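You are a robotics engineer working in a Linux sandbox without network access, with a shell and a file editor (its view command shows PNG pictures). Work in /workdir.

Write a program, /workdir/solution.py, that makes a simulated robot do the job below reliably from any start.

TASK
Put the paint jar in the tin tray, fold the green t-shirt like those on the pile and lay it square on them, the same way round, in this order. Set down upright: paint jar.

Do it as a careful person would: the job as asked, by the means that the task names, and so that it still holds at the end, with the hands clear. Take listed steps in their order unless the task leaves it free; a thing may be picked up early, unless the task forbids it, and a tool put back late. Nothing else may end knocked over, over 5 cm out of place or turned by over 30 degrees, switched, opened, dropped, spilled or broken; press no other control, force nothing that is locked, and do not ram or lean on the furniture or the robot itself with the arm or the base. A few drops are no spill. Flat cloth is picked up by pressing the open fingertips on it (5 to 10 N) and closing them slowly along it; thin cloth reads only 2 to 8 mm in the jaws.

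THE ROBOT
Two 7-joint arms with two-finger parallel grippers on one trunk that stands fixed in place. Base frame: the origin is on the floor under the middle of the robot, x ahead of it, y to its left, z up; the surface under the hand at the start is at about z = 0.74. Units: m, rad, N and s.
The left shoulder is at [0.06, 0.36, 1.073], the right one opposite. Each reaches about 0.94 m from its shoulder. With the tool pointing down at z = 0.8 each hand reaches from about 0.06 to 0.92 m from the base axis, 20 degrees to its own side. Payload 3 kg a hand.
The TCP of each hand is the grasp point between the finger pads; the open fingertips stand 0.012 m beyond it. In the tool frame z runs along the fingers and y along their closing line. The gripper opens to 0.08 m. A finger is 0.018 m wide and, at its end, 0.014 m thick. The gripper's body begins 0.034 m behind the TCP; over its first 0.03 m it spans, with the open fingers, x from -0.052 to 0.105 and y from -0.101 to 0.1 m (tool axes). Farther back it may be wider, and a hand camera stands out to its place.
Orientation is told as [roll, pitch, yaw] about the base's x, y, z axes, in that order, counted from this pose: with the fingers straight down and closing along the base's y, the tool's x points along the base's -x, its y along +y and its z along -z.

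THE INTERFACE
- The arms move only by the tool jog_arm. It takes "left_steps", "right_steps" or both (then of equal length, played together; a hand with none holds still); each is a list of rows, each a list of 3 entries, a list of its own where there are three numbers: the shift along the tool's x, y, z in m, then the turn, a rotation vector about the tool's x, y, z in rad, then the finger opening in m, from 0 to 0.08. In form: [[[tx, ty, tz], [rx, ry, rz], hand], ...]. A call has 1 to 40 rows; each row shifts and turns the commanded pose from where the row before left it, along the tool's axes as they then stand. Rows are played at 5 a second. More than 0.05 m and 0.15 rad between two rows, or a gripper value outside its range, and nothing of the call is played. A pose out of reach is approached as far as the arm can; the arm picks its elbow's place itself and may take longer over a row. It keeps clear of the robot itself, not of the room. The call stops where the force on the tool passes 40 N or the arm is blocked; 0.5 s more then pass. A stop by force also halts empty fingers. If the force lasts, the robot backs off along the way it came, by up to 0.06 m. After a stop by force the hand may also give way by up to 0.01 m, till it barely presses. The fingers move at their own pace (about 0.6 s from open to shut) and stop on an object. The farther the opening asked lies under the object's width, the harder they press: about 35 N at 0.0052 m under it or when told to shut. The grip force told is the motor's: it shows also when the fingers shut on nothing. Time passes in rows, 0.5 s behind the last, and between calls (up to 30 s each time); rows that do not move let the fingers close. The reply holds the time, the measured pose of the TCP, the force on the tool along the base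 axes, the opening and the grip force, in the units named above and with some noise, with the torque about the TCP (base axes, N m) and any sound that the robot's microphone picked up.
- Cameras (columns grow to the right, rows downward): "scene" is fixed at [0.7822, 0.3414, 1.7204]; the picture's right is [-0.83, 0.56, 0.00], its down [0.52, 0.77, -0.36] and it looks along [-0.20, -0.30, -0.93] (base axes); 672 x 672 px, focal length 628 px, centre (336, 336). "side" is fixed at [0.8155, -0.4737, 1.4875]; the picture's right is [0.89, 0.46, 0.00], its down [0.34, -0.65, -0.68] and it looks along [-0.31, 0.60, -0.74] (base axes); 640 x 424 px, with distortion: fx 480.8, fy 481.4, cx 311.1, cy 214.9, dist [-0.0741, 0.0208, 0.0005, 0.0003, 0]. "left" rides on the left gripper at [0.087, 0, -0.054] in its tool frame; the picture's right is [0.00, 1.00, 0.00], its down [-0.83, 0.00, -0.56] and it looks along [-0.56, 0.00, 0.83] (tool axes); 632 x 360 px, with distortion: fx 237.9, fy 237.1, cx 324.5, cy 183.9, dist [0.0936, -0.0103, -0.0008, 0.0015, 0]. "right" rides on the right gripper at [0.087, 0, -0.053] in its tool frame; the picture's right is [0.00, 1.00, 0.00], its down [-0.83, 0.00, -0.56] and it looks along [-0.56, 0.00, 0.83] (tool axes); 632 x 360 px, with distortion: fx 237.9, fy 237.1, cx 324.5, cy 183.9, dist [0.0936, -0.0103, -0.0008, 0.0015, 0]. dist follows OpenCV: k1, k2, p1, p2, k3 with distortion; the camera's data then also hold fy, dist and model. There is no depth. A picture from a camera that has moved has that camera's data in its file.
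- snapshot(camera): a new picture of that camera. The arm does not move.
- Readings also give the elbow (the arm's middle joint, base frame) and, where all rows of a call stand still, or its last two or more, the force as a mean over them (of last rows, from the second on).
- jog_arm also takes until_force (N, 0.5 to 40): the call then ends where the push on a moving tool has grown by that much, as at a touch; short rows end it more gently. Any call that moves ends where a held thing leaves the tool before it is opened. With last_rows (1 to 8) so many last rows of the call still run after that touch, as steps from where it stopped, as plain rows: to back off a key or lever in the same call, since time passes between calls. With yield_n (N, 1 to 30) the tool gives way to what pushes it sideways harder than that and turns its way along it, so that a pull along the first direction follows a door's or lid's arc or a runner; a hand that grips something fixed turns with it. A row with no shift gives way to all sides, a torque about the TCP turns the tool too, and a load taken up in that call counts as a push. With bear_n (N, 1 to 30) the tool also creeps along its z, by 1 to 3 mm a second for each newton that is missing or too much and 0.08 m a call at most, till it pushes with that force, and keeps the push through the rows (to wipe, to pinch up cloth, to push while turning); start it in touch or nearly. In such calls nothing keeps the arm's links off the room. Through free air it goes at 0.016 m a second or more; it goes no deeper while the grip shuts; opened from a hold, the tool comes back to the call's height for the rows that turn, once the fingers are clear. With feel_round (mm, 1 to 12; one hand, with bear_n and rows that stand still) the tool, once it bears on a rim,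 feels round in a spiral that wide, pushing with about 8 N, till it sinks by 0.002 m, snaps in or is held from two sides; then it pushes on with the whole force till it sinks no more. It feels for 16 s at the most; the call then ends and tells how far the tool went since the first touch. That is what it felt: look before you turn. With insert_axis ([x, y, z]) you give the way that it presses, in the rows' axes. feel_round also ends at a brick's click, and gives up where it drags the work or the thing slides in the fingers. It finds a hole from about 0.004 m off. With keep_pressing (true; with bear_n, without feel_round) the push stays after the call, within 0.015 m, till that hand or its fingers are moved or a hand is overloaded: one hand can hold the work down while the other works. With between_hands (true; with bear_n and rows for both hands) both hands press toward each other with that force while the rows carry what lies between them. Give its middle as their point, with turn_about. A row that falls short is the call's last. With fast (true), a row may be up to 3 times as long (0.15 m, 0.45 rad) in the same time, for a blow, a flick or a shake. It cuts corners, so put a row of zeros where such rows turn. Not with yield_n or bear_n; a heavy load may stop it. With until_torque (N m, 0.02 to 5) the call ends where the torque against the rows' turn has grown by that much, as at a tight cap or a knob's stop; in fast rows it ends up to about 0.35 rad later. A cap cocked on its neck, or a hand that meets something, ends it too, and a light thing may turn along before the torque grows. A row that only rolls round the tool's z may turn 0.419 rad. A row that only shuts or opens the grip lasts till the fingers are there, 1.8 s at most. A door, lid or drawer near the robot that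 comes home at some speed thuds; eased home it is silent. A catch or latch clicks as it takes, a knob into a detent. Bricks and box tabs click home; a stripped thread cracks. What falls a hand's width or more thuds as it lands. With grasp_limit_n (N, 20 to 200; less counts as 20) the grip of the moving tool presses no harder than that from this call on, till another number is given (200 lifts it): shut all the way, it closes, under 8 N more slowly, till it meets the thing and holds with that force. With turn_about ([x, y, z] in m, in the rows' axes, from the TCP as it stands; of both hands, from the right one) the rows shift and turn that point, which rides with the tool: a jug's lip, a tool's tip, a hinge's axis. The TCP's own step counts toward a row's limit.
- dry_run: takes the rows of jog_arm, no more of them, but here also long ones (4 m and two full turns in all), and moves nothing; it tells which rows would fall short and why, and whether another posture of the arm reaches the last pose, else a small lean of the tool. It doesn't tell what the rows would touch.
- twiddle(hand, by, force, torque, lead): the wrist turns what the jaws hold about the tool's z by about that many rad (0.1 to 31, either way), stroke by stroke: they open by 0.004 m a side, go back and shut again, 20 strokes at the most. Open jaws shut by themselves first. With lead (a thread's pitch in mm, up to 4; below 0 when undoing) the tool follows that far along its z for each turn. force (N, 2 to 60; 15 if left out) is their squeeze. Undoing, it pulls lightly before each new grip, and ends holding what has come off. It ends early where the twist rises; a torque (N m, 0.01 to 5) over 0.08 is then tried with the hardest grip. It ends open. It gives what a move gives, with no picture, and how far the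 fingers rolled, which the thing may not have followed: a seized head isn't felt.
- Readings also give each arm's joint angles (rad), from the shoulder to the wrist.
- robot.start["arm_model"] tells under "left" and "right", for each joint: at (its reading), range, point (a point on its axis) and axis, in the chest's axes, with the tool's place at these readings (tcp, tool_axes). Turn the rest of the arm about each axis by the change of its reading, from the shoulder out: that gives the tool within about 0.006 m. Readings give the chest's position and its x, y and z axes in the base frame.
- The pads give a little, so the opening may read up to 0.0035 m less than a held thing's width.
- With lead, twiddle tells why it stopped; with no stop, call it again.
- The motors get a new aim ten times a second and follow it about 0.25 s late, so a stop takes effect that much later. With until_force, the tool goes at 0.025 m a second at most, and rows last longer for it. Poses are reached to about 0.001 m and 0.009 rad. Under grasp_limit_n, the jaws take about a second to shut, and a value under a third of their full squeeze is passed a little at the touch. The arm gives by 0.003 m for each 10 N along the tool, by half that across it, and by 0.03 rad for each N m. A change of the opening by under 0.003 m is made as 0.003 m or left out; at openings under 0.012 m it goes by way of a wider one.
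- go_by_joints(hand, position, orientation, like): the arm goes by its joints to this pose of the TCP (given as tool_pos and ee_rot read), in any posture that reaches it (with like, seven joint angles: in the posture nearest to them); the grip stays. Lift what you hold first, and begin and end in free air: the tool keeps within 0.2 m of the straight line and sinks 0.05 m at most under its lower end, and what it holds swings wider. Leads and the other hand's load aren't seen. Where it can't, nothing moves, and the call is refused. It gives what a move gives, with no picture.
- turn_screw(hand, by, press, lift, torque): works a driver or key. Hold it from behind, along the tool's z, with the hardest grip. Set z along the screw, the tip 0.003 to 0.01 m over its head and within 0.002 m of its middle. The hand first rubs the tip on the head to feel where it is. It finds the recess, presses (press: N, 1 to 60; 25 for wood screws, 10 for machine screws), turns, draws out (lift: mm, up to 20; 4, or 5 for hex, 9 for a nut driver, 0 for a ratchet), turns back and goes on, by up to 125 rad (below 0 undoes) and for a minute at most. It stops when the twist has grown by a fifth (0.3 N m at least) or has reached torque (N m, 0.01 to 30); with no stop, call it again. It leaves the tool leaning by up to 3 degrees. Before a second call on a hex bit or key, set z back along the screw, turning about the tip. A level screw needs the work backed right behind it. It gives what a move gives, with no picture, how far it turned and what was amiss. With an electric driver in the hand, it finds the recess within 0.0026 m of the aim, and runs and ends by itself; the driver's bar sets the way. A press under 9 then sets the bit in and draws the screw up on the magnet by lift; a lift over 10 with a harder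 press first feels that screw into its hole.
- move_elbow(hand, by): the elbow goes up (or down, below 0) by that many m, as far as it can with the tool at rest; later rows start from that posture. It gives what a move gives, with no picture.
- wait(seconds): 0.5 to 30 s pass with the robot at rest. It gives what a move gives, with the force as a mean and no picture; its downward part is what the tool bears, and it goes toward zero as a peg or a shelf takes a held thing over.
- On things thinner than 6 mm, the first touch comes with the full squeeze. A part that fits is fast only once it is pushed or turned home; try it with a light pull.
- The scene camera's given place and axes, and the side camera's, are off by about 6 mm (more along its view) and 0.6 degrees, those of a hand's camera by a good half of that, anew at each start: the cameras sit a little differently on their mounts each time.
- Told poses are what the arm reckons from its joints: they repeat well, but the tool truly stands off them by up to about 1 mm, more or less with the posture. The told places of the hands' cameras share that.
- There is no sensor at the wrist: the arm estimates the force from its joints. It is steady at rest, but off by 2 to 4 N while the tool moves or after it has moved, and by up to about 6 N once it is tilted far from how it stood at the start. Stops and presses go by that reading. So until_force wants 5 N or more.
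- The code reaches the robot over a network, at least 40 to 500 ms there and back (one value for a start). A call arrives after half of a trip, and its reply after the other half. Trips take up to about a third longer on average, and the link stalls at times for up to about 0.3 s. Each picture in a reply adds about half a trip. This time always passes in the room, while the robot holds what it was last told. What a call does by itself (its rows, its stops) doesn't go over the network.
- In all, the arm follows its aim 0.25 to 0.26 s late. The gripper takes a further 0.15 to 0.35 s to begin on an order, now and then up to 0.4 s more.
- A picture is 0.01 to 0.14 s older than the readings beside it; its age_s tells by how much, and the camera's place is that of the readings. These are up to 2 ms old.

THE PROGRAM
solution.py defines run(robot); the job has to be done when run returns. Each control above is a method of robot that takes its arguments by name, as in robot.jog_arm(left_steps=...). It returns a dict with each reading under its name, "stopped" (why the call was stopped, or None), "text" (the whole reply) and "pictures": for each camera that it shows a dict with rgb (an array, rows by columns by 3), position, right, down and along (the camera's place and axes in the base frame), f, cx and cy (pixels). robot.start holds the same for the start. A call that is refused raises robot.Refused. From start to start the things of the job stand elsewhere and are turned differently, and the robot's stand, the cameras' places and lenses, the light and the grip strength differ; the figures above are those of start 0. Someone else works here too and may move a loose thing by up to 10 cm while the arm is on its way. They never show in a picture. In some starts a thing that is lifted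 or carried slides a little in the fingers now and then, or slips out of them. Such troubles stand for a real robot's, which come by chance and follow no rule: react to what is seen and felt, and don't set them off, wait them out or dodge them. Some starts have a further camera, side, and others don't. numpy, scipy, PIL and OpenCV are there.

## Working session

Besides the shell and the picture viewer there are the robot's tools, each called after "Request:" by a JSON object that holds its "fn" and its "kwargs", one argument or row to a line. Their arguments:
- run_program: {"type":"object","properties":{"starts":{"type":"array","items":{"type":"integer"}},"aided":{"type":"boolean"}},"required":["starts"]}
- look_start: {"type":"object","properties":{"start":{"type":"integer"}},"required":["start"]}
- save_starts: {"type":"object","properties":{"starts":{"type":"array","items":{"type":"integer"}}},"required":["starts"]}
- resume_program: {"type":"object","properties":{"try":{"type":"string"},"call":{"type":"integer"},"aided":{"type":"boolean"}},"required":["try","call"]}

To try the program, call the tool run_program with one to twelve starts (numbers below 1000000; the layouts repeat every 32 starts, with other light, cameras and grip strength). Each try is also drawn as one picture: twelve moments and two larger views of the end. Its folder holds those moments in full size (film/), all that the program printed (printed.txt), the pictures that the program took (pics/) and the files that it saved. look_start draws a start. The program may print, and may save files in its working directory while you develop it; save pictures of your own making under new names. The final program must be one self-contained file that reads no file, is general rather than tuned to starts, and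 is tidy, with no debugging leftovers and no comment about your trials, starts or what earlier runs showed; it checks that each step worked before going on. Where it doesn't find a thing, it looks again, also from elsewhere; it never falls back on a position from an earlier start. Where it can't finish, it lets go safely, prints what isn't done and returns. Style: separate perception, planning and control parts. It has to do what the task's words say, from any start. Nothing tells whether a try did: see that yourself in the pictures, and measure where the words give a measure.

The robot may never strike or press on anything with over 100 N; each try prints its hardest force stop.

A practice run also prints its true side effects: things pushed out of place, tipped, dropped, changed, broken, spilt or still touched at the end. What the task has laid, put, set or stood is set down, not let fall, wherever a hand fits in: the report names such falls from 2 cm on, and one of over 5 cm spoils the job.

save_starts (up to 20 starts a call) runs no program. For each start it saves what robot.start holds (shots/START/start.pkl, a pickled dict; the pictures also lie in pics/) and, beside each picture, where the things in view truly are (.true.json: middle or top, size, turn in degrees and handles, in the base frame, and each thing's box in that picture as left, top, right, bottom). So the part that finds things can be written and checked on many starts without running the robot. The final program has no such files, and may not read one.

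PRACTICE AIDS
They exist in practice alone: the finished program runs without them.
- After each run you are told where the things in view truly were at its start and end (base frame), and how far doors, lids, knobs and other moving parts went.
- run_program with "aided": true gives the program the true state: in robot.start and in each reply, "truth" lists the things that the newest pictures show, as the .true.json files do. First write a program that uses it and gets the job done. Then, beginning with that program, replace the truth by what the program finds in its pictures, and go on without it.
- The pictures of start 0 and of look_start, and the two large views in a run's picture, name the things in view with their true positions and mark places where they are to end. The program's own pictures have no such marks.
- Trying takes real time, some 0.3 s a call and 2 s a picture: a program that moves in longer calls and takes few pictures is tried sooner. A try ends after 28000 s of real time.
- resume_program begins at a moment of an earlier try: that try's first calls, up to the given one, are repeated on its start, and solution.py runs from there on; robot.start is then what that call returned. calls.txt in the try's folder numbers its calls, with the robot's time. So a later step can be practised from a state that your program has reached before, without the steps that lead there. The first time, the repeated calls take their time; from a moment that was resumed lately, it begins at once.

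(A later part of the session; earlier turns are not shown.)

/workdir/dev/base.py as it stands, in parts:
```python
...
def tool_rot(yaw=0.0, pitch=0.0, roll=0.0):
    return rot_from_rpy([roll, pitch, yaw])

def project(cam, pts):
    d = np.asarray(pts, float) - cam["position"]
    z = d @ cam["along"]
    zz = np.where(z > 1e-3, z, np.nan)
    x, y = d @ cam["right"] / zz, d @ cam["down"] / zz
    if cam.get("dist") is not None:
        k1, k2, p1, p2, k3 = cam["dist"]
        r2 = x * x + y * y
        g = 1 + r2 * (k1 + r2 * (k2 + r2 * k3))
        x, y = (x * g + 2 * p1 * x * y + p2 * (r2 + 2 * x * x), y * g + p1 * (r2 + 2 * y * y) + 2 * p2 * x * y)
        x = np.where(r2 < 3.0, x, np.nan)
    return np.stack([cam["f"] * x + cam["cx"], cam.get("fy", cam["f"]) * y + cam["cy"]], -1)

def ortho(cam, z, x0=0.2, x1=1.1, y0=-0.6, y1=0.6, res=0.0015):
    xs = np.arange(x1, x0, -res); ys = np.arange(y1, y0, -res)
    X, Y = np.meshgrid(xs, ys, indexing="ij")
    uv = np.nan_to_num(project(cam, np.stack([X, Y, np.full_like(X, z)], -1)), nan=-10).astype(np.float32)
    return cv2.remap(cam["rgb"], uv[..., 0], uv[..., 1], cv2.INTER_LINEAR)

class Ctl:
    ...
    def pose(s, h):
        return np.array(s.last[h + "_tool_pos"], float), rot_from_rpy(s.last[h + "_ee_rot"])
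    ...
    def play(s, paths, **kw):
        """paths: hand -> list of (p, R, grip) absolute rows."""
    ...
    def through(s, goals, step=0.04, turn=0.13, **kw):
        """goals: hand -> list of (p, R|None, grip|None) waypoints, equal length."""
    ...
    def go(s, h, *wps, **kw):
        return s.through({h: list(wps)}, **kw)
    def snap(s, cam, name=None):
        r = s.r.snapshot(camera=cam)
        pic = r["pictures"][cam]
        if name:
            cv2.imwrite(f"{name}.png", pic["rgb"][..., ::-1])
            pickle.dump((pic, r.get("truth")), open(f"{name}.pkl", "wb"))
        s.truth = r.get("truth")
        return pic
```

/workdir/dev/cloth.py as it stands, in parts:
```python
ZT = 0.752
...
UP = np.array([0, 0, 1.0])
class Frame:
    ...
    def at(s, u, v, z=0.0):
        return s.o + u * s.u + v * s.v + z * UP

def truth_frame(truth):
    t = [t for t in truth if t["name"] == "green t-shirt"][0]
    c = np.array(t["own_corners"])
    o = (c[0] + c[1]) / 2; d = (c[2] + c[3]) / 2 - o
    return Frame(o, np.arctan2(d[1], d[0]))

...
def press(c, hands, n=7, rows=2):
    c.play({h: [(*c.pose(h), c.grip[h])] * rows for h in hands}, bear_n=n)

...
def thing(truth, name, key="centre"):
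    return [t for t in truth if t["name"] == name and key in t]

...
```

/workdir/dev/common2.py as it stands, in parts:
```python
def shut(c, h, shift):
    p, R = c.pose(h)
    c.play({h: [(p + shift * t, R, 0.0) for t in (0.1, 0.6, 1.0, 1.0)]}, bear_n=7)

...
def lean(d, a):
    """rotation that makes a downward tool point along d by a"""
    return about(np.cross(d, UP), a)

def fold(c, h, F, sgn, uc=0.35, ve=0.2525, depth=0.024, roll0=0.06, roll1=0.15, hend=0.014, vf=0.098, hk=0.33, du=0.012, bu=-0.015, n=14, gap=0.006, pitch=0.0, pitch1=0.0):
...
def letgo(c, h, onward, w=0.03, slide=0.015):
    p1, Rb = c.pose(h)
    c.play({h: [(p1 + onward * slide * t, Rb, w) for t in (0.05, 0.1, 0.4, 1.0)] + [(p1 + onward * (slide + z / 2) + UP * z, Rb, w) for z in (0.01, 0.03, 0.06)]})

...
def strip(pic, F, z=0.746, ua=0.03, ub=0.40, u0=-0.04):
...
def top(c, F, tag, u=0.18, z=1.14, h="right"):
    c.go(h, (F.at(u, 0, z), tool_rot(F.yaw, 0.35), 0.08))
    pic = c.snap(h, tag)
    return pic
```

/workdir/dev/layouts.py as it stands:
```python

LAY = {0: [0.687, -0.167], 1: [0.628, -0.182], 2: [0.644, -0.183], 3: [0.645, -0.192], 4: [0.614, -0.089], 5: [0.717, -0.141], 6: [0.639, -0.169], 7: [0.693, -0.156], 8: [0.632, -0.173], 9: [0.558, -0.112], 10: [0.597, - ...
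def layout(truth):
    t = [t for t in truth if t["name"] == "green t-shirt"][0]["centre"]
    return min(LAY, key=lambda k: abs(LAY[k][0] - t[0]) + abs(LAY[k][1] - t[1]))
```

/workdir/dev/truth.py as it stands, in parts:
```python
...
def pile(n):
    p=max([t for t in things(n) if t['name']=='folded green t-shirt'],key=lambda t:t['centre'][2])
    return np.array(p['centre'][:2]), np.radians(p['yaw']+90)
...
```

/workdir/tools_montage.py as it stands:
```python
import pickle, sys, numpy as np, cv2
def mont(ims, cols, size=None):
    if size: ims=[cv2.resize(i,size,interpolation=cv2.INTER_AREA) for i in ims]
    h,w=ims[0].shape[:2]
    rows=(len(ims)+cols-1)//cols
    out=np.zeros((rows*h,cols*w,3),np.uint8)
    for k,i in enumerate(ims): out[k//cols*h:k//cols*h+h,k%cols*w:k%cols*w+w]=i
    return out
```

```bash
cd /workdir && cat >> dev/common2.py <<'E'

def half2(c, F, hk=0.7, uend=0.40, hend=0.025, depth=0.026, roll0=0.03, roll1=0.25, n=18, a=0.25, vg=0.075, xmax=0.70, spread=0.0):
    w = depth + 0.008
    S = {"left": 1, "right": -1}
    rot = lambda h, t: lean(F.u, roll0 - (roll0 + roll1) * t) @ lean(-S[h] * F.v, a) @ tool_rot(F.yaw - S[h] * np.pi / 2)
    p = {h: F.at(depth - w / 2, s * vg, ZT + 0.012) for h, s in S.items()}
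    c.through({h: [(p[h] + 0.15 * UP + s * 0.1 * F.v + 0.1 * F.u, rot(h, 0), w), (p[h] + 0.05 * UP,), (p[h],)] for h, s in S.items()})
    press(c, list(S), rows=5)
    zs = [round(c.pose(h)[0][2], 4) for h in S]
    c.play({h: [(c.pose(h)[0] + F.u * w / 2 * t, c.pose(h)[1], 0.0) for t in (0.1, 0.6, 1.0, 1.0)] for h in S}, bear_n=7)
    w0 = [c.last[h + "_width"] for h in S]
    D = max(0.0, F.at(uend, 0)[0] - xmax)
    G = Frame(F.at(-D, 0), F.yaw)
    p0 = {h: c.pose(h)[0] - D * F.u + 0.012 * UP + s * spread * F.v for h, s in S.items()}
    c.through({h: [(c.pose(h)[0] + 0.012 * UP + s * spread * F.v,), (p0[h],)] for h, s in S.items()}, step=0.015)
    r = (uend - depth) / 2; rows = {h: [] for h in S}
    for k in range(1, n + 1):
        an = np.pi * k / n; t = (1 - np.cos(an)) / 2
        for h, s in S.items():
            p1 = p0[h] + F.u * (uend - depth); p1[2] = ZT + hend
            rows[h].append((p0[h] + t * (p1 - p0[h]) + UP * hk * r * np.sin(an), rot(h, k / n), 0.0))
    c.play(rows)
    w1 = [c.last[h + "_width"] for h in S]
    rows = {}
    for h, s in S.items():
        p1, Rb = c.pose(h)
        rows[h] = [(p1 + F.u * 0.015 * t, Rb, 0.034) for t in (0.05, 0.1, 0.4, 1.0)] + [(p1 + F.u * (0.015 + z / 3) + UP * z, Rb, 0.034) for z in (0.01, 0.03, 0.06)]
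    c.play(rows)
    c.through({"left": [([0.55, 0.1, 0.95],), ([0.55, 0.28, 1.0], tool_rot(0))], "right": [(G.at(0.3, -0.15, 0.95),), (G.at(0.27, -0.1, 1.05), tool_rot(G.yaw))]})
    return G, zs, w0, w1

def page(c, G, P, length, depth=0.04, gap=0.008, a0=0.15, a1=0.9, a2=0.6, du=0.0, W=0.19, zend=0.815, over=0.015, wrel=0.04, n=16, hk=1.0):
    h = "left"; w = depth + gap
    inward = -G.v; edge = G.at(length / 2 + du, W / 2); R = tool_rot(G.yaw)
    trail = P.v; end = P.at(du, -W / 2); Rn = tool_rot(P.yaw)
    p = edge + inward * (depth - w / 2) + UP * (ZT + 0.022)
    c.go(h, (p + 0.08 * UP, lean(inward, a0) @ R, w), (p,))
    press(c, [h], rows=8)
    zp = c.pose(h)[0][2]
    shut(c, h, inward * w / 2)
    w0 = c.last[h + "_width"]
    p0, _ = c.pose(h)
    r = W - depth + 0.012
    c.go(h, (p0 + inward * 0.005 + UP * 0.04,), (p0 + inward * 0.02 + UP * 0.12, lean(-inward, a1 * 0.4) @ R), (p0 + UP * (r + 0.05), lean(-inward, a1) @ R), step=0.025)
    c.snap("scene", "hang")
    stop = end + trail * (depth - 0.012 * np.sin(a2) - 0.004) + UP * zend
    tip = stop * [1, 1, 0] + trail * (r + over - 0.03 * np.sin(a1))
    q = tip + UP * (0.782 + r + 0.04)
    c.go(h, (q, lean(trail, a1) @ Rn))
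    rows = []
    for k in range(n + 1):
        a = np.pi / 2 * k / n
        rows.append((tip + (stop - tip) * [1, 1, 0] * np.sin(a) + UP * (stop[2] + hk * (0.782 + r - zend) * np.cos(a)), lean(trail, a1 + (a2 - a1) * k / n) @ Rn, 0.0))
    c.go(h, rows[0]); c.play({h: rows[1:]})
    w1 = c.last[h + "_width"]
    p1, Rb = c.pose(h); back = -Rb[:, 2] * 0.5 - trail * 0.6
    c.play({h: [(p1 + back * t, Rb, wrel) for t in (0.0, 0.002, 0.008, 0.02, 0.04, 0.06, 0.09)]})
    return round(zp, 4), w0, w1
E
cat > dev/e9.py <<'E'

VAR = {14: ({}, {}), 9: (dict(hk=0.5), dict(a1=0.5, a2=0.3)), 22: (dict(hk=0.9), dict(a0=0.35, depth=0.045)), 31: (dict(vg=0.068, spread=0.004), dict(a1=1.3, a2=0.7)),
       10: (dict(roll1=0.1), dict(depth=0.055)), 20: (dict(a=0.35), dict(du=0.02)), 21: (dict(hend=0.035), dict(a1=0.0, a2=0.15, zend=0.81)), 30: (dict(depth=0.032), dict(depth=0.045, hk=0.7, over=0.03))}
def run(robot):
    c = Ctl(robot); truth = robot.start["truth"]
    F = truth_frame(truth); v = VAR[layout(truth)]
    t = max(thing(truth, "folded green t-shirt"), key=lambda t: t["centre"][2])
    P = Frame(t["centre"], np.radians(t["yaw"] + 90))
    c.go("left", ([0.55, 0.33, 1.0], tool_rot(0)))
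    ws = [fold(c, "right", F, sgn, du=0.014) for sgn in (-1, 1)]
    G, wh, wt, ln = strip(top(c, F, "strip"), F)
    print(v, "strip w %.3f %.3f len %.3f" % (wh, wt, ln))
    G, *wsh = half2(c, G, **v[0])
    pickle.dump((G.o, G.yaw, P.o, P.yaw), open("frame.pkl", "wb"))
    H, wh, wt, ln = strip(top(c, G, "packet", u=0.27, z=1.08), G, z=0.752, ua=0.26, ub=0.40, u0=0.1)
    print(wsh, "packet w %.3f %.3f len %.3f" % (wh, wt, ln))
    c.go("right", ([0.45, -0.55, 1.1], tool_rot(-0.3)))
    print(page(c, H, P, length=ln, **v[1]))
    top(c, P, "pile", u=0.0, z=1.1, h="left")
E
cat dev/base.py dev/cloth.py dev/layouts.py dev/common2.py dev/e9.py > solution.py; python3 -c "import solution"
```

```text
(no output)
```

Request:
{"fn": "run_program", "kwargs": {
  "starts": [14,9,22,31,10,20,21,30],
  "aided": true
}}

```text
start 14: the program ran to its end; ended at 80 s after 34 calls; force stops 1, the hardest at 40 N; side effects: none; picture: runs/011_start14/film.png
truly, at the start (base frame, m): paint jar middle [0.68, 0.15, 0.764], turned -93.0 degrees; tin tray top [0.707, 0.37, 0.744], turned -91.0 degrees; green t-shirt middle [0.554, -0.136, 0.742], its own corners (two of the hem, then the upper outer ends) [[0.327, -0.308, 0.742], [0.318, 0.025, 0.742], [0.662, 0.119, 0.743], [0.676, -0.385, 0.743]], the middle of its top edge [0.757, -0.131, 0.742], 100% lying open; folded green t-shirt middle [0.483, 0.363, 0.771], turned -93.0 degrees; folded green t-shirt middle [0.481, 0.351, 0.75], turned -96.0 degrees; tin tray middle [0.707, 0.37, 0.75], turned -91.0 degrees
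truly, at the end (base frame, m): paint jar middle [0.687, 0.134, 0.764], turned -92.0 degrees; tin tray top [0.707, 0.37, 0.744], turned -91.0 degrees; green t-shirt middle [0.499, 0.39, 0.807], its own corners (two of the hem, then the upper outer ends) [[0.584, 0.449, 0.794], [0.521, 0.335, 0.789], [0.479, 0.392, 0.855], [0.533, 0.422, 0.826]], the middle of its top edge [0.603, 0.431, 0.804], 19% lying open; folded green t-shirt middle [0.483, 0.363, 0.771], turned -93.0 degrees; folded green t-shirt middle [0.481, 0.351, 0.75], turned -96.0 degrees; tin tray middle [0.707, 0.37, 0.75], turned -91.0 degrees
STOP 15.6 stopped in row 7 (right hand): the force on the tool passed its limit at 40 N (the reading [[0.6724, 0.1173, 0.8019]]
({}, {}) strip w 0.260 0.276 len 0.440
[[np.float64(0.7592), np.float64(0.7566)], [0.001, 0.0026], [0.001, 0.0026]] packet w 0.296 0.298 len 0.237
(np.float64(0.7606), 0.0035, 0.0032)

start 9: the program ran to its end; ended at 86 s after 34 calls; force stops 0; side effects: none; picture: runs/011_start9/film.png
truly, at the start (base frame, m): paint jar middle [0.743, 0.203, 0.764], turned -86.0 degrees; tin tray top [0.742, 0.406, 0.744], turned -95.0 degrees; green t-shirt middle [0.558, -0.112, 0.742], its own corners (two of the hem, then the upper outer ends) [[0.351, -0.308, 0.742], [0.307, 0.022, 0.742], [0.639, 0.153, 0.743], [0.705, -0.347, 0.743]], the middle of its top edge [0.759, -0.085, 0.742], 100% lying open; folded green t-shirt middle [0.484, 0.356, 0.771], turned -79.0 degrees; folded green t-shirt middle [0.486, 0.354, 0.75], turned -82.0 degrees; tin tray middle [0.742, 0.406, 0.75], turned -95.0 degrees
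truly, at the end (base frame, m): paint jar middle [0.743, 0.203, 0.764], turned -86.0 degrees; tin tray top [0.742, 0.406, 0.744], turned -95.0 degrees; green t-shirt middle [0.479, 0.356, 0.801], its own corners (two of the hem, then the upper outer ends) [[0.588, 0.391, 0.783], [0.561, 0.29, 0.787], [0.496, 0.389, 0.806], [0.52, 0.427, 0.813]], the middle of its top edge [0.575, 0.383, 0.786], 24% lying open; folded green t-shirt middle [0.484, 0.356, 0.771], turned -79.0 degrees; folded green t-shirt middle [0.486, 0.354, 0.75], turned -82.0 degrees; tin tray middle [0.742, 0.406, 0.75], turned -95.0 degrees
SHORT right 22.9 [ 0.6917 -0.1289  0.7668] [ 0.69409003 -0.12682845  0.771     ] [0.201, 0.817, 0.143, 1.698, 0.07, 0.611, 0.11]
({'hk': 0.5}, {'a1': 0.5, 'a2': 0.3}) strip w 0.205 0.194 len 0.438
[[np.float64(0.7579), np.float64(0.7579)], [0.0035, 0.0027], [0.0035, 0.0027]] packet w 0.202 0.203 len 0.219
(np.float64(0.7587), 0.0086, 0.0086)

start 22: the program ran to its end; ended at 81 s after 34 calls; force stops 0; side effects: none; picture: runs/011_start22/film.png
truly, at the start (base frame, m): paint jar middle [0.78, 0.175, 0.764], turned -163.0 degrees; tin tray top [0.663, 0.377, 0.744], turned -60.0 degrees; green t-shirt middle [0.55, -0.16, 0.742], its own corners (two of the hem, then the upper outer ends) [[0.294, -0.286, 0.742], [0.349, 0.043, 0.742], [0.705, 0.07, 0.743], [0.621, -0.428, 0.743]], the middle of its top edge [0.75, -0.194, 0.742], 100% lying open; folded green t-shirt middle [0.418, 0.286, 0.771], turned -95.0 degrees; folded green t-shirt middle [0.416, 0.273, 0.75], turned -97.0 degrees; tin tray middle [0.663, 0.377, 0.75], turned -60.0 degrees
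truly, at the end (base frame, m): paint jar middle [0.78, 0.175, 0.764], turned -163.0 degrees; tin tray top [0.663, 0.377, 0.744], turned -60.0 degrees; green t-shirt middle [0.411, 0.273, 0.801], its own corners (two of the hem, then the upper outer ends) [[0.522, 0.368, 0.785], [0.483, 0.225, 0.788], [0.418, 0.296, 0.797], [0.412, 0.323, 0.812]], the middle of its top edge [0.507, 0.26, 0.785], 27% lying open; folded green t-shirt middle [0.418, 0.286, 0.771], turned -95.0 degrees; folded green t-shirt middle [0.416, 0.273, 0.75], turned -97.0 degrees; tin tray middle [0.663, 0.377, 0.75], turned -60.0 degrees
({'hk': 0.9}, {'a0': 0.35, 'depth': 0.045}) strip w 0.191 0.189 len 0.437
SHORT left 42.6 [ 0.6968 -0.1072  0.8427] [ 0.71335632 -0.10983782  0.777     ] [0.492, 1.363, 0.246, 0.459, 0.07, 1.422, -1.159]
SHORT right 42.6 [ 0.6757 -0.2543  0.8344] [ 0.68755632 -0.25513782  0.777     ] [0.379, 0.654, -0.309, 1.772, 0.599, 0.981, -1.674]
SHORT left 44.4 [ 0.6974 -0.1061  0.8426] [ 0.73139417 -0.11251443  0.9027    ] [0.496, 1.381, 0.246, 0.426, 0.07, 1.438, -1.159]
SHORT right 44.4 [ 0.6814 -0.2557  0.8336] [ 0.71029417 -0.25961443  0.8944    ] [0.37, 0.67, -0.307, 1.745, 0.595, 0.991, -1.67]
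[[np.float64(0.7587), np.float64(0.7587)], [0.0038, 0.0035], [0.0038, 0.0035]] packet w 0.194 0.198 len 0.225
SHORT left 65.9 [ 0.6397 -0.1498  0.876 ] [ 0.6438 -0.1314  0.9712] [0.794, 1.279, -0.031, 0.49, -0.213, 1.548, 0.639]
(np.float64(0.764), 0.0096, 0.0076)

start 31: the program ran to its end; ended at 73 s after 34 calls; force stops 0; side effects: none; picture: runs/011_start31/film.png
truly, at the start (base frame, m): paint jar middle [0.769, 0.119, 0.764], turned 55.0 degrees; tin tray top [0.719, 0.353, 0.744], turned -125.0 degrees; green t-shirt middle [0.55, -0.159, 0.742], its own corners (two of the hem, then the upper outer ends) [[0.341, -0.353, 0.742], [0.3, -0.023, 0.742], [0.633, 0.105, 0.743], [0.695, -0.396, 0.743]], the middle of its top edge [0.751, -0.134, 0.742], 100% lying open; folded green t-shirt middle [0.419, 0.309, 0.771], turned -93.0 degrees; folded green t-shirt middle [0.417, 0.298, 0.75], turned -96.0 degrees; tin tray middle [0.719, 0.353, 0.75], turned -125.0 degrees
truly, at the end (base frame, m): paint jar middle [0.769, 0.119, 0.764], turned 55.0 degrees; tin tray top [0.719, 0.353, 0.744], turned -125.0 degrees; green t-shirt middle [0.418, 0.34, 0.79], its own corners (two of the hem, then the upper outer ends) [[0.482, 0.439, 0.757], [0.496, 0.227, 0.789], [0.426, 0.363, 0.798], [0.476, 0.408, 0.751]], the middle of its top edge [0.514, 0.358, 0.783], 30% lying open; folded green t-shirt middle [0.419, 0.309, 0.771], turned -93.0 degrees; folded green t-shirt middle [0.417, 0.298, 0.75], turned -96.0 degrees
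({'vg': 0.068, 'spread': 0.004}, {'a1': 1.3, 'a2': 0.7}) strip w 0.196 0.195 len 0.439
[[np.float64(0.7592), np.float64(0.7615)], [0.0036, 0.0018], [0.0036, 0.0021]] packet w 0.196 0.206 len 0.223
SHORT left 59.4 [ 0.633  -0.1125  0.8708] [ 0.6313 -0.0958  0.9758] [0.756, 1.295, 0.04, 0.468, -0.307, 1.695, 0.871]
(np.float64(0.7657), 0.0084, 0.0072)

start 10: the program ran to its end; ended at 77 s after 34 calls; force stops 0; side effects: none; picture: runs/011_start10/film.png
truly, at the start (base frame, m): paint jar middle [0.675, 0.203, 0.764], turned -158.0 degrees; tin tray top [0.774, 0.399, 0.744], turned -118.0 degrees; green t-shirt middle [0.597, -0.113, 0.742], its own corners (two of the hem, then the upper outer ends) [[0.418, -0.335, 0.742], [0.329, -0.014, 0.742], [0.641, 0.16, 0.743], [0.775, -0.326, 0.743]], the middle of its top edge [0.792, -0.06, 0.742], 100% lying open; folded green t-shirt middle [0.481, 0.356, 0.771], turned -107.0 degrees; folded green t-shirt middle [0.477, 0.349, 0.75], turned -110.0 degrees; tin tray middle [0.774, 0.399, 0.75], turned -118.0 degrees
truly, at the end (base frame, m): paint jar middle [0.675, 0.203, 0.764], turned -158.0 degrees; tin tray top [0.774, 0.399, 0.744], turned -118.0 degrees; green t-shirt middle [0.479, 0.353, 0.802], its own corners (two of the hem, then the upper outer ends) [[0.601, 0.403, 0.781], [0.509, 0.267, 0.789], [0.511, 0.38, 0.828], [0.551, 0.397, 0.797]], the middle of its top edge [0.563, 0.322, 0.783], 24% lying open; folded green t-shirt middle [0.481, 0.356, 0.771], turned -107.0 degrees; folded green t-shirt middle [0.477, 0.349, 0.75], turned -110.0 degrees
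({'roll1': 0.1}, {'depth': 0.055}) strip w 0.190 0.193 len 0.440
[[np.float64(0.7586), np.float64(0.7591)], [0.0042, 0.004], [0.004, 0.0038]] packet w 0.190 0.191 len 0.219
SHORT left 63.9 [ 0.6365 -0.0811  0.8904] [ 0.6335 -0.0662  0.9567] [0.728, 1.285, 0.003, 0.435, -0.253, 1.806, 0.967]
(np.float64(0.7591), 0.0092, 0.0084)

start 20: the program ran to its end; ended at 78 s after 34 calls; force stops 0; side effects: none; picture: runs/011_start20/film.png
truly, at the start (base frame, m): paint jar middle [0.787, 0.154, 0.764], turned 171.0 degrees; tin tray top [0.82, 0.343, 0.744], turned -57.0 degrees; green t-shirt middle [0.605, -0.183, 0.742], its own corners (two of the hem, then the upper outer ends) [[0.379, -0.357, 0.742], [0.368, -0.025, 0.742], [0.711, 0.073, 0.743], [0.729, -0.431, 0.743]], the middle of its top edge [0.808, -0.176, 0.742], 100% lying open; folded green t-shirt middle [0.516, 0.228, 0.771], turned -81.0 degrees; folded green t-shirt middle [0.518, 0.226, 0.75], turned -83.0 degrees; tin tray middle [0.82, 0.343, 0.75], turned -57.0 degrees
truly, at the end (base frame, m): paint jar middle [0.787, 0.154, 0.764], turned 171.0 degrees; tin tray top [0.82, 0.343, 0.744], turned -57.0 degrees; green t-shirt middle [0.515, 0.24, 0.798], its own corners (two of the hem, then the upper outer ends) [[0.612, 0.31, 0.785], [0.604, 0.142, 0.786], [0.518, 0.268, 0.797], [0.546, 0.26, 0.795]], the middle of its top edge [0.612, 0.269, 0.785], 27% lying open; folded green t-shirt middle [0.516, 0.228, 0.771], turned -81.0 degrees; folded green t-shirt middle [0.518, 0.226, 0.75], turned -83.0 degrees
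SHORT right 10.6 [ 0.7336 -0.1455  0.7614] [ 0.73615704 -0.14592096  0.766     ] [0.41, 0.942, -0.096, 1.442, -0.087, 0.808, 0.377]
({'a': 0.35}, {'du': 0.02}) strip w 0.195 0.193 len 0.442
SHORT left 44.2 [ 0.7116 -0.1088  0.786 ] [ 0.728947   -0.10867457  0.8359    ] [0.471, 1.468, 0.232, 0.442, 0.206, 1.264, -1.042]
SHORT right 44.2 [ 0.7259 -0.2521  0.8068] [ 0.737047   -0.25187457  0.8365    ] [0.058, 0.866, 0.023, 1.431, 0.379, 1.115, -1.719]
[[np.float64(0.7588), np.float64(0.7588)], [0.0025, 0.0037], [0.0025, 0.0035]] packet w 0.191 0.230 len 0.222
SHORT left 64.3 [ 0.6439 -0.1381  0.8597] [ 0.6404 -0.1231  0.9737] [0.745, 1.271, -0.017, 0.536, -0.115, 1.524, 0.97]
(np.float64(0.7642), 0.008, 0.0071)

start 21: the program ran to its end; ended at 75 s after 34 calls; force stops 0; side effects: none; picture: runs/011_start21/film.png
truly, at the start (base frame, m): paint jar middle [0.758, 0.176, 0.764], turned 106.0 degrees; tin tray top [0.853, 0.301, 0.744], turned -98.0 degrees; green t-shirt middle [0.608, -0.168, 0.742], its own corners (two of the hem, then the upper outer ends) [[0.387, -0.348, 0.742], [0.367, -0.016, 0.742], [0.706, 0.091, 0.743], [0.739, -0.412, 0.743]], the middle of its top edge [0.811, -0.155, 0.742], 100% lying open; folded green t-shirt middle [0.512, 0.299, 0.771], turned -81.0 degrees; folded green t-shirt middle [0.514, 0.297, 0.75], turned -83.0 degrees
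truly, at the end (base frame, m): paint jar middle [0.758, 0.176, 0.764], turned 106.0 degrees; tin tray top [0.853, 0.301, 0.744], turned -98.0 degrees; green t-shirt middle [0.505, 0.293, 0.803], its own corners (two of the hem, then the upper outer ends) [[0.609, 0.357, 0.783], [0.611, 0.225, 0.789], [0.513, 0.331, 0.812], [0.554, 0.366, 0.791]], the middle of its top edge [0.587, 0.318, 0.801], 23% lying open; folded green t-shirt middle [0.512, 0.299, 0.771], turned -81.0 degrees; folded green t-shirt middle [0.514, 0.297, 0.75], turned -83.0 degrees
({'hend': 0.035}, {'a1': 0.0, 'a2': 0.15, 'zend': 0.81}) strip w 0.190 0.193 len 0.434
SHORT left 42.7 [ 0.7229 -0.0816  0.8375] [ 0.72890106 -0.08177022  0.8483    ] [0.417, 1.349, 0.297, 0.518, 0.059, 1.351, -0.979]
[[np.float64(0.759), np.float64(0.7594)], [0.0043, 0.004], [0.0043, 0.004]] packet w 0.189 0.190 len 0.220
(np.float64(0.7637), 0.0079, 0.0076)

start 30: the program ran to its end; ended at 78 s after 34 calls; force stops 0; side effects: none; picture: runs/011_start30/film.png
truly, at the start (base frame, m): paint jar middle [0.715, 0.168, 0.764], turned -178.0 degrees; tin tray top [0.843, 0.34, 0.744], turned -130.0 degrees; green t-shirt middle [0.599, -0.161, 0.742], its own corners (two of the hem, then the upper outer ends) [[0.381, -0.344, 0.742], [0.355, -0.012, 0.742], [0.694, 0.1, 0.743], [0.733, -0.403, 0.743]], the middle of its top edge [0.801, -0.145, 0.742], 100% lying open; folded green t-shirt middle [0.529, 0.238, 0.771], turned -77.0 degrees; folded green t-shirt middle [0.531, 0.236, 0.75], turned -79.0 degrees; tin tray middle [0.843, 0.34, 0.75], turned -130.0 degrees
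truly, at the end (base frame, m): paint jar middle [0.716, 0.154, 0.764], turned -178.0 degrees; tin tray top [0.843, 0.34, 0.744], turned -130.0 degrees; green t-shirt middle [0.52, 0.27, 0.806], its own corners (two of the hem, then the upper outer ends) [[0.584, 0.307, 0.79], [0.578, 0.176, 0.783], [0.512, 0.303, 0.848], [0.555, 0.296, 0.813]], the middle of its top edge [0.615, 0.321, 0.803], 21% lying open; folded green t-shirt middle [0.529, 0.238, 0.771], turned -77.0 degrees; folded green t-shirt middle [0.531, 0.236, 0.75], turned -79.0 degrees
({'depth': 0.032}, {'depth': 0.045, 'hk': 0.7, 'over': 0.03}) strip w 0.259 0.277 len 0.438
[[np.float64(0.7549), np.float64(0.7587)], [0.0022, 0.0015], [0.0022, 0.0013]] packet w 0.304 0.282 len 0.229
SHORT left 63.9 [ 0.63   -0.0482  0.9383] [ 0.6297 -0.044   0.9635] [0.817, 1.204, -0.112, 0.529, -0.431, 1.936, 0.726]
(np.float64(0.7599), 0.0051, 0.0046)
```

```bash
cd /workdir && python3 vg.py 011 strip,packet,pile
```

```text
(no output)
```

View /workdir/tmp/a.png

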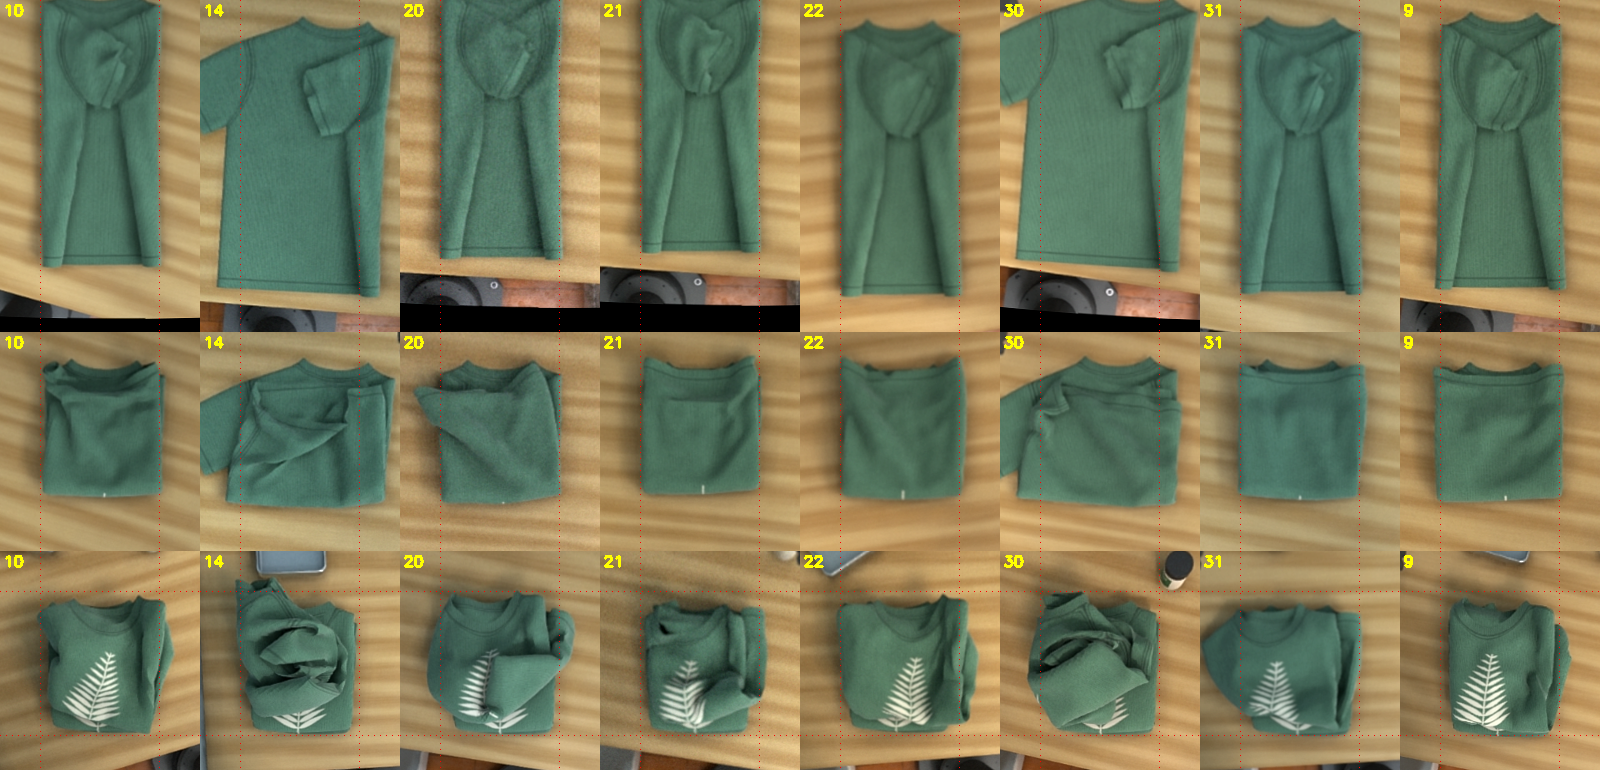

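```bash
cd /workdir && cat runs/011_start9/calls.txt | tr '\n' ';' ; python3 - <<'E'
import pickle,sys
sys.path.insert(0,'.')
import numpy as np
exec(open('solution.py').read())
for s in (9,31,21):
    fr=pickle.load(open(f'runs/011_start{s}/frame.pkl','rb')); p,_=pickle.load(open(f'runs/011_start{s}/packet.pkl','rb'))
    H,wh,wt,ln=strip(p,Frame(fr[0],fr[1]),z=0.752, ua=0.26, ub=0.40, u0=0.1)
    print(s,H.o,H.yaw,ln,fr[2],fr[3])
E
```

```text
1 1.2 s jog_arm;2 4.1 s jog_arm;3 5.6 s jog_arm;4 7.3 s jog_arm;5 11.0 s jog_arm;6 13.7 s jog_arm;7 16.0 s jog_arm;8 17.5 s jog_arm;9 19.1 s jog_arm;10 22.9 s jog_arm;11 25.8 s jog_arm;12 28.6 s jog_arm;13 29.1 s snapshot;14 34.3 s jog_arm;15 36.3 s jog_arm;16 38.0 s jog_arm;17 39.6 s jog_arm;18 44.2 s jog_arm;19 46.8 s jog_arm;20 51.6 s jog_arm;21 53.6 s jog_arm;22 54.0 s snapshot;23 57.4 s jog_arm;24 60.7 s jog_arm;25 63.2 s jog_arm;26 65.9 s jog_arm;27 68.8 s jog_arm;28 69.2 s snapshot;29 73.6 s jog_arm;30 75.4 s jog_arm;31 79.7 s jog_arm;32 82.4 s jog_arm;33 84.9 s jog_arm;34 85.3 s snapshot;9 [ 0.52264355 -0.1064586   0.        ] 0.13803940313561772 0.21900000000000017 [0.484 0.356 0.   ] 0.19198621771937624
31 [ 0.52432535 -0.15682906  0.        ] 0.08579419883457493 0.22300000000000017 [0.419 0.309 0.   ] -0.05235987755982989
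21 [ 0.53259925 -0.16948425  0.        ] 0.05048968918618352 0.22000000000000017 [0.512 0.299 0.   ] 0.15707963267948966
```

```bash
cd /workdir && cat > dev/e10.py <<'E'

def run(robot):
    c = Ctl(robot); h = "left"
    G = Frame([0.5226, -0.1065], 0.138); P = Frame([0.484, 0.356], 0.192); length = 0.219; W = 0.2
    pickle.dump((G.o, G.yaw, P.o, P.yaw), open("frame.pkl", "wb"))
    depth = 0.032; w = depth + 0.01; a0 = 0.35; a1 = 0.7; a2 = 0.4
    inward = -G.v; edge = G.at(length / 2, W / 2); R = tool_rot(G.yaw); Rn = tool_rot(P.yaw)
    p = edge + inward * (depth - w / 2) + UP * (ZT + 0.022)
    c.go(h, (p + 0.08 * UP, lean(inward, a0) @ R, w), (p,))
    press(c, [h], rows=6)
    shut(c, h, inward * w / 2)
    print(c.last["left_width"], c.pose(h)[0])
    p0, _ = c.pose(h)
    c.go(h, (p0 + UP * 0.02 + G.v * 0.005,), (p0 + UP * 0.06 + G.v * 0.03, lean(inward, a1) @ R), (P.at(0, -0.2, 0.85), lean(-P.v, a1) @ Rn), (P.at(0, -0.1, 0.85),), step=0.02)
    c.snap("side", "s1"); c.snap("scene", "c1")
    c.go(h, (P.at(0, -0.0, 0.85),), step=0.02)
    c.snap("side", "s2")
    c.go(h, (P.at(0, 0.095 - depth + 0.01, 0.812), lean(-P.v, a2) @ Rn), step=0.015)
    c.snap("side", "s3")
    p1, Rb = c.pose(h); back = -Rb[:, 2] * 0.9 + P.v * 0.1
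    c.play({h: [(p1 + back * t, Rb, 0.04) for t in (0.0, 0.002, 0.008, 0.02, 0.04, 0.06, 0.09)]})
    top(c, P, "pile", u=0.0, z=1.05, h="left")
    c.snap("side", "s4")
E
cat dev/base.py dev/cloth.py dev/layouts.py dev/common2.py dev/e10.py > solution.py; python3 -c "import solution"
cat > vc.py <<'E'
import sys, cv2, pickle, numpy as np
sys.path.insert(0,'dev')
from base import project
from tools_montage import mont
# vc.py dir cols x,y,z,radius names... : crops round a point
d=sys.argv[1]; cols=int(sys.argv[2]); ims=[]
for n in sys.argv[3:]:
    if ',' in n: x,y,z,r=map(float,n.split(',')); continue
    p,_=pickle.load(open(f'{d}/{n}.pkl','rb'))
    c=project(p,np.array([x,y,z])); k=r*p['f']/((np.array([x,y,z])-p['position'])@p['along'])
    s=200/k; M=np.array([[s,0,200-s*c[0]],[0,s,200-s*c[1]]])
    im=cv2.warpAffine(p['rgb'][...,::-1],M,(400,400),flags=cv2.INTER_CUBIC)
    im=np.clip(im*(125/max(40,np.median(im[...,1])))**0.8,0,255).astype(np.uint8)
    cv2.putText(im,n,(3,15),0,0.5,(0,255,255),2); ims.append(im)
cv2.imwrite('tmp/a.png',mont(ims,cols))
E
```

```text
(no output)
```

Request:
{"fn": "resume_program", "kwargs": {
  "try": "011_start9",
  "call": 23
}}

```text
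start 9: the program ran to its end; ended at 80 s after 14 calls; force stops 0; side effects: none; picture: runs/012_start9/film.png
truly, at the start (base frame, m): paint jar middle [0.743, 0.203, 0.764], turned -86.0 degrees; tin tray top [0.742, 0.406, 0.744], turned -95.0 degrees; green t-shirt middle [0.558, -0.112, 0.742], its own corners (two of the hem, then the upper outer ends) [[0.351, -0.308, 0.742], [0.307, 0.022, 0.742], [0.639, 0.153, 0.743], [0.705, -0.347, 0.743]], the middle of its top edge [0.759, -0.085, 0.742], 100% lying open; folded green t-shirt middle [0.484, 0.356, 0.771], turned -79.0 degrees; folded green t-shirt middle [0.486, 0.354, 0.75], turned -82.0 degrees; tin tray middle [0.742, 0.406, 0.75], turned -95.0 degrees
truly, at the end (base frame, m): paint jar middle [0.743, 0.203, 0.764], turned -86.0 degrees; tin tray top [0.742, 0.406, 0.744], turned -95.0 degrees; green t-shirt middle [0.521, 0.13, 0.755], its own corners (two of the hem, then the upper outer ends) [[0.634, 0.075, 0.769], [0.552, 0.209, 0.749], [0.555, 0.105, 0.754], [0.537, 0.171, 0.756]], the middle of its top edge [0.631, 0.151, 0.742], 28% lying open; folded green t-shirt middle [0.484, 0.356, 0.771], turned -79.0 degrees; folded green t-shirt middle [0.486, 0.354, 0.75], turned -82.0 degrees; tin tray middle [0.742, 0.406, 0.75], turned -95.0 degrees
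0.0078 [ 0.6226 -0.0297  0.7611]
STOP 69.0 stopped in row 17 (left hand): the arm was blocked (forearm on something outside); the com [[0.5198, 0.167, 0.8515]]
STOP 71.3 stopped in row 2 (left hand): the arm was blocked; the commanded pose is now the measured  [[0.5193, 0.1674, 0.8516]]
STOP 73.1 stopped in row 2 (left hand): the arm was blocked (forearm on something outside); the comm [[0.5183, 0.1674, 0.8516]]
STOP 76.2 stopped in row 3 (left hand): the arm was blocked (forearm on something outside); the comm [[0.5162, 0.1519, 0.8534]]
```

```bash
cd /workdir && python3 vc.py runs/012_start9 3 0.52,0.13,0.78,0.2 s1 c1 s4 && python3 - <<'E'
import cv2, numpy as np
a=cv2.imread('tmp/a.png'); b=np.hstack([cv2.resize(cv2.imread('runs/012_start9/s1.png'),(640,424)),cv2.resize(cv2.imread('runs/012_start9/c1.png'),(424,424)),np.zeros((424,136,3),np.uint8)])
cv2.imwrite('tmp/a.png',np.vstack([a,b]))
E
```

```text
(no output)
```

View /workdir/tmp/a.png

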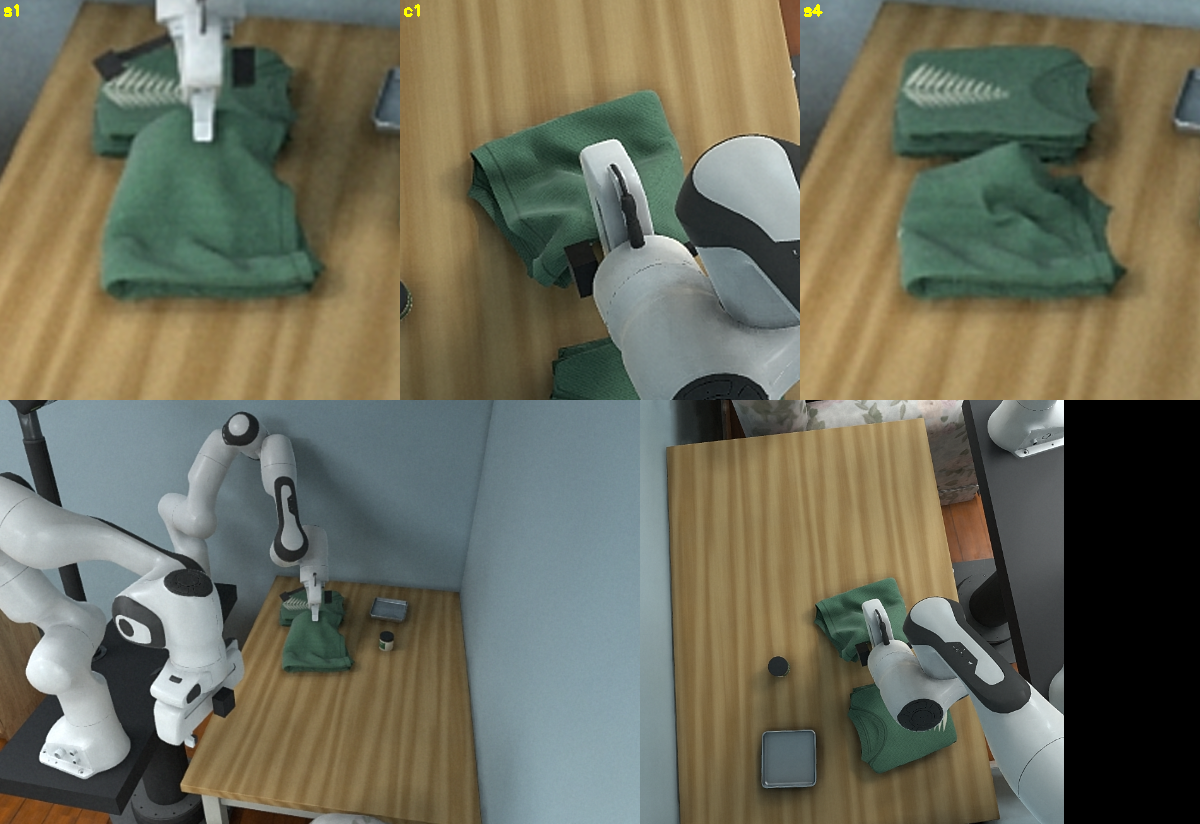

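```bash
cd /workdir && cat > dev/edges_probe.py <<'E'
import sys; sys.path.insert(0,'dev')
import pickle, numpy as np, cv2, truth as T
from base import *
from tools_montage import mont
ims=[]; res=0.004
for n in range(32):
    s=pickle.load(open(f'shots/{n}/start.pkl','rb'))
    im=ortho(s['pictures']['scene'],0.74,0.15,1.2,-0.6,0.8,res)
    for k in ('side','left','right'):
        o=ortho(s['pictures'][k],0.74,0.15,1.2,-0.6,0.8,res)
        hole=im.sum(-1)==0; im[hole]=o[hole]
    im=np.ascontiguousarray(im[...,::-1])
    p,_=T.pile(n)
    for dy in (0.15,0.2,0.25): im[::4,int((0.8-p[1]-dy)/res)]=(0,0,255)
    cv2.putText(im,str(n),(250,20),0,0.6,(0,255,255),2); ims.append(im[30:250,20:220].copy()); cv2.putText(ims[-1],str(n),(160,20),0,0.6,(0,255,255),2)
cv2.imwrite('tmp/a.png',mont(ims,8))
E
python3 dev/edges_probe.py
```

```text
(no output)
```

View /workdir/tmp/a.png

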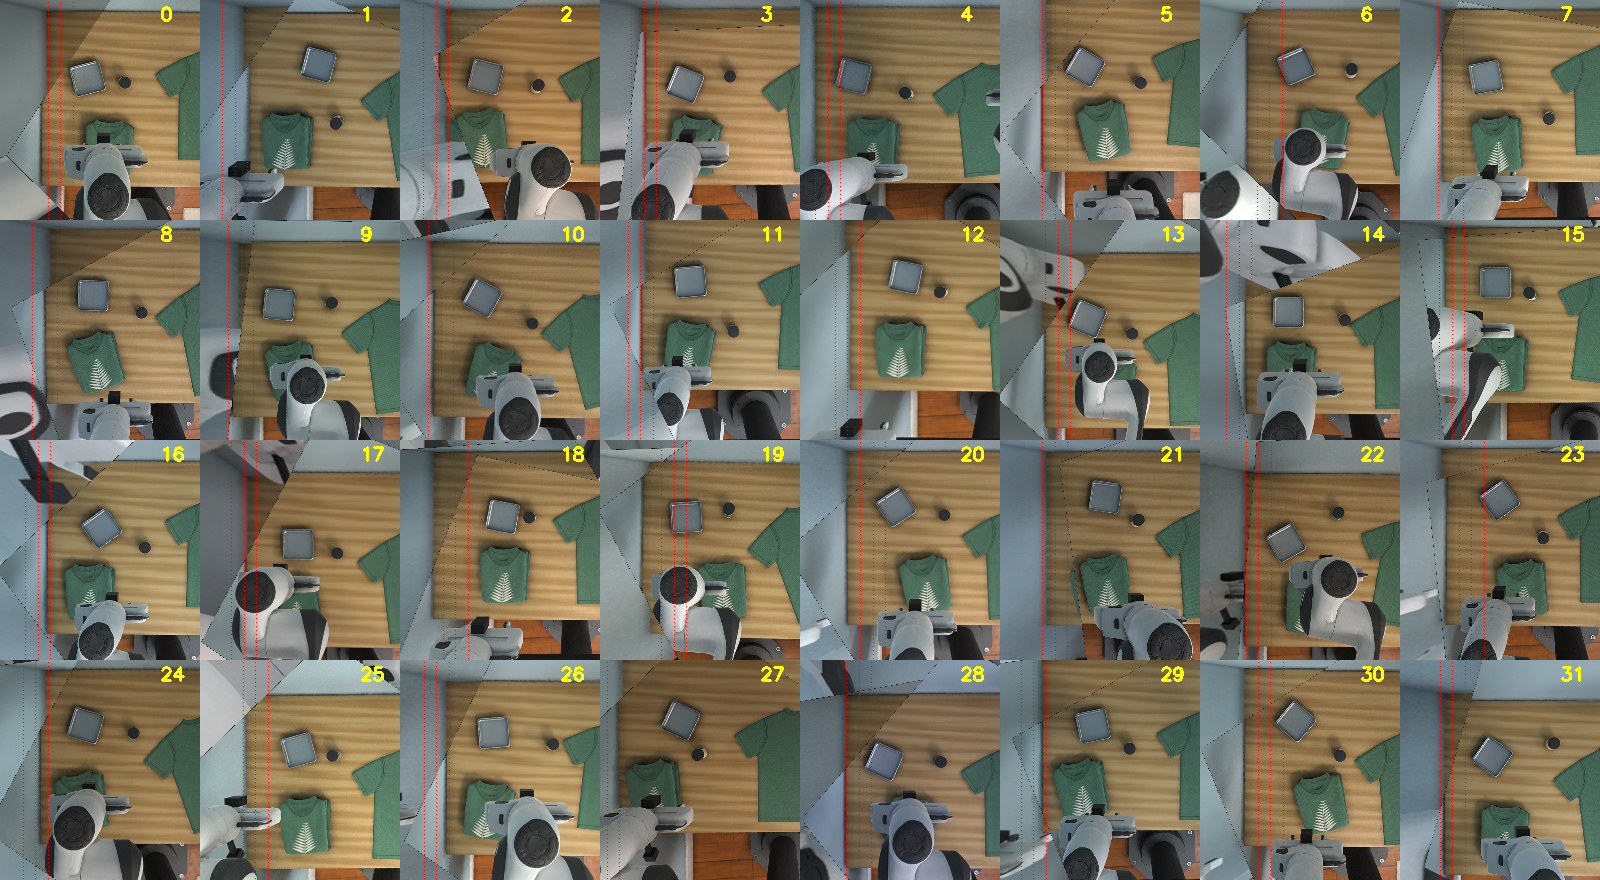

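```bash
cd /workdir && cat > dev/e11.py <<'E'

def run(robot):
    c = Ctl(robot); h = "left"
    G = Frame([0.5226, -0.1065], 0.138); P = Frame([0.484, 0.356], 0.192); L = 0.219
    pickle.dump((G.o, G.yaw, P.o, P.yaw), open("frame.pkl", "wb"))
    depth = 0.04; w = depth + 0.008; a0 = 0.3; a2 = 0.1
    R = tool_rot(G.yaw - np.pi / 2); Rn = tool_rot(P.yaw + np.pi / 2)
    p = G.at(depth - w / 2, 0, ZT + 0.022)
    c.go(h, (p + 0.08 * UP, lean(G.u, a0) @ R, w), (p,))
    press(c, [h], rows=6)
    shut(c, h, G.u * w / 2)
    print(c.last["left_width"], c.pose(h)[0])
    p0, _ = c.pose(h)
    c.go(h, (p0 + UP * 0.04,), (p0 + UP * 0.12 + G.u * 0.01,), step=0.025)
    c.snap("side", "s1")
    c.go(h, (p0 + UP * 0.25 + G.u * 0.01, R), step=0.025)
    c.snap("side", "s2"); c.snap("scene", "c2")
    r = L - depth + 0.012
    stop = P.at(-0.1145 + depth - 0.005, 0, 0.812)
    tip = stop * [1, 1, 0] + P.u * (r + 0.02)
    q = tip + UP * (0.782 + r + 0.04)
    c.go(h, ((c.pose(h)[0] + q) / 2, tool_rot((G.yaw + P.yaw) / 2)), (q, Rn))
    c.snap("side", "s3")
    rows = []; n = 16
    for k in range(n + 1):
        a = np.pi / 2 * k / n
        rows.append((tip + (stop - tip) * [1, 1, 0] * np.sin(a) + UP * (stop[2] + (0.782 + r - stop[2]) * np.cos(a)), lean(P.u, a2 * k / n) @ Rn, 0.0))
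    c.go(h, rows[0]); c.play({h: rows[1:9]})
    c.snap("side", "s4")
    c.play({h: rows[9:]})
    c.snap("side", "s5")
    letgo(c, h, -P.u, w=0.04, slide=0.02)
    top(c, P, "pile", u=0.0, z=1.05, h="left")
    c.snap("side", "s6")
E
cat dev/base.py dev/cloth.py dev/layouts.py dev/common2.py dev/e11.py > solution.py; python3 -c "import solution"
```

```text
(no output)
```

Request:
{"fn": "resume_program", "kwargs": {
  "try": "011_start9",
  "call": 23
}}

```text
start 9: the program ran to its end; ended at 96 s after 19 calls; force stops 0; side effects: none; picture: runs/013_start9/film.png
truly, at the start (base frame, m): paint jar middle [0.743, 0.203, 0.764], turned -86.0 degrees; tin tray top [0.742, 0.406, 0.744], turned -95.0 degrees; green t-shirt middle [0.558, -0.112, 0.742], its own corners (two of the hem, then the upper outer ends) [[0.351, -0.308, 0.742], [0.307, 0.022, 0.742], [0.639, 0.153, 0.743], [0.705, -0.347, 0.743]], the middle of its top edge [0.759, -0.085, 0.742], 100% lying open; folded green t-shirt middle [0.484, 0.356, 0.771], turned -79.0 degrees; folded green t-shirt middle [0.486, 0.354, 0.75], turned -82.0 degrees; tin tray middle [0.742, 0.406, 0.75], turned -95.0 degrees
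truly, at the end (base frame, m): paint jar middle [0.743, 0.203, 0.764], turned -86.0 degrees; tin tray top [0.742, 0.406, 0.744], turned -95.0 degrees; green t-shirt middle [0.432, 0.343, 0.799], its own corners (two of the hem, then the upper outer ends) [[0.508, 0.408, 0.788], [0.52, 0.317, 0.791], [0.45, 0.367, 0.789], [0.468, 0.309, 0.799]], the middle of its top edge [0.553, 0.357, 0.792], 25% lying open; folded green t-shirt middle [0.484, 0.356, 0.771], turned -79.0 degrees; folded green t-shirt middle [0.486, 0.354, 0.75], turned -82.0 degrees; tin tray middle [0.742, 0.406, 0.75], turned -95.0 degrees
0.0086 [ 0.567  -0.1003  0.763 ]
```

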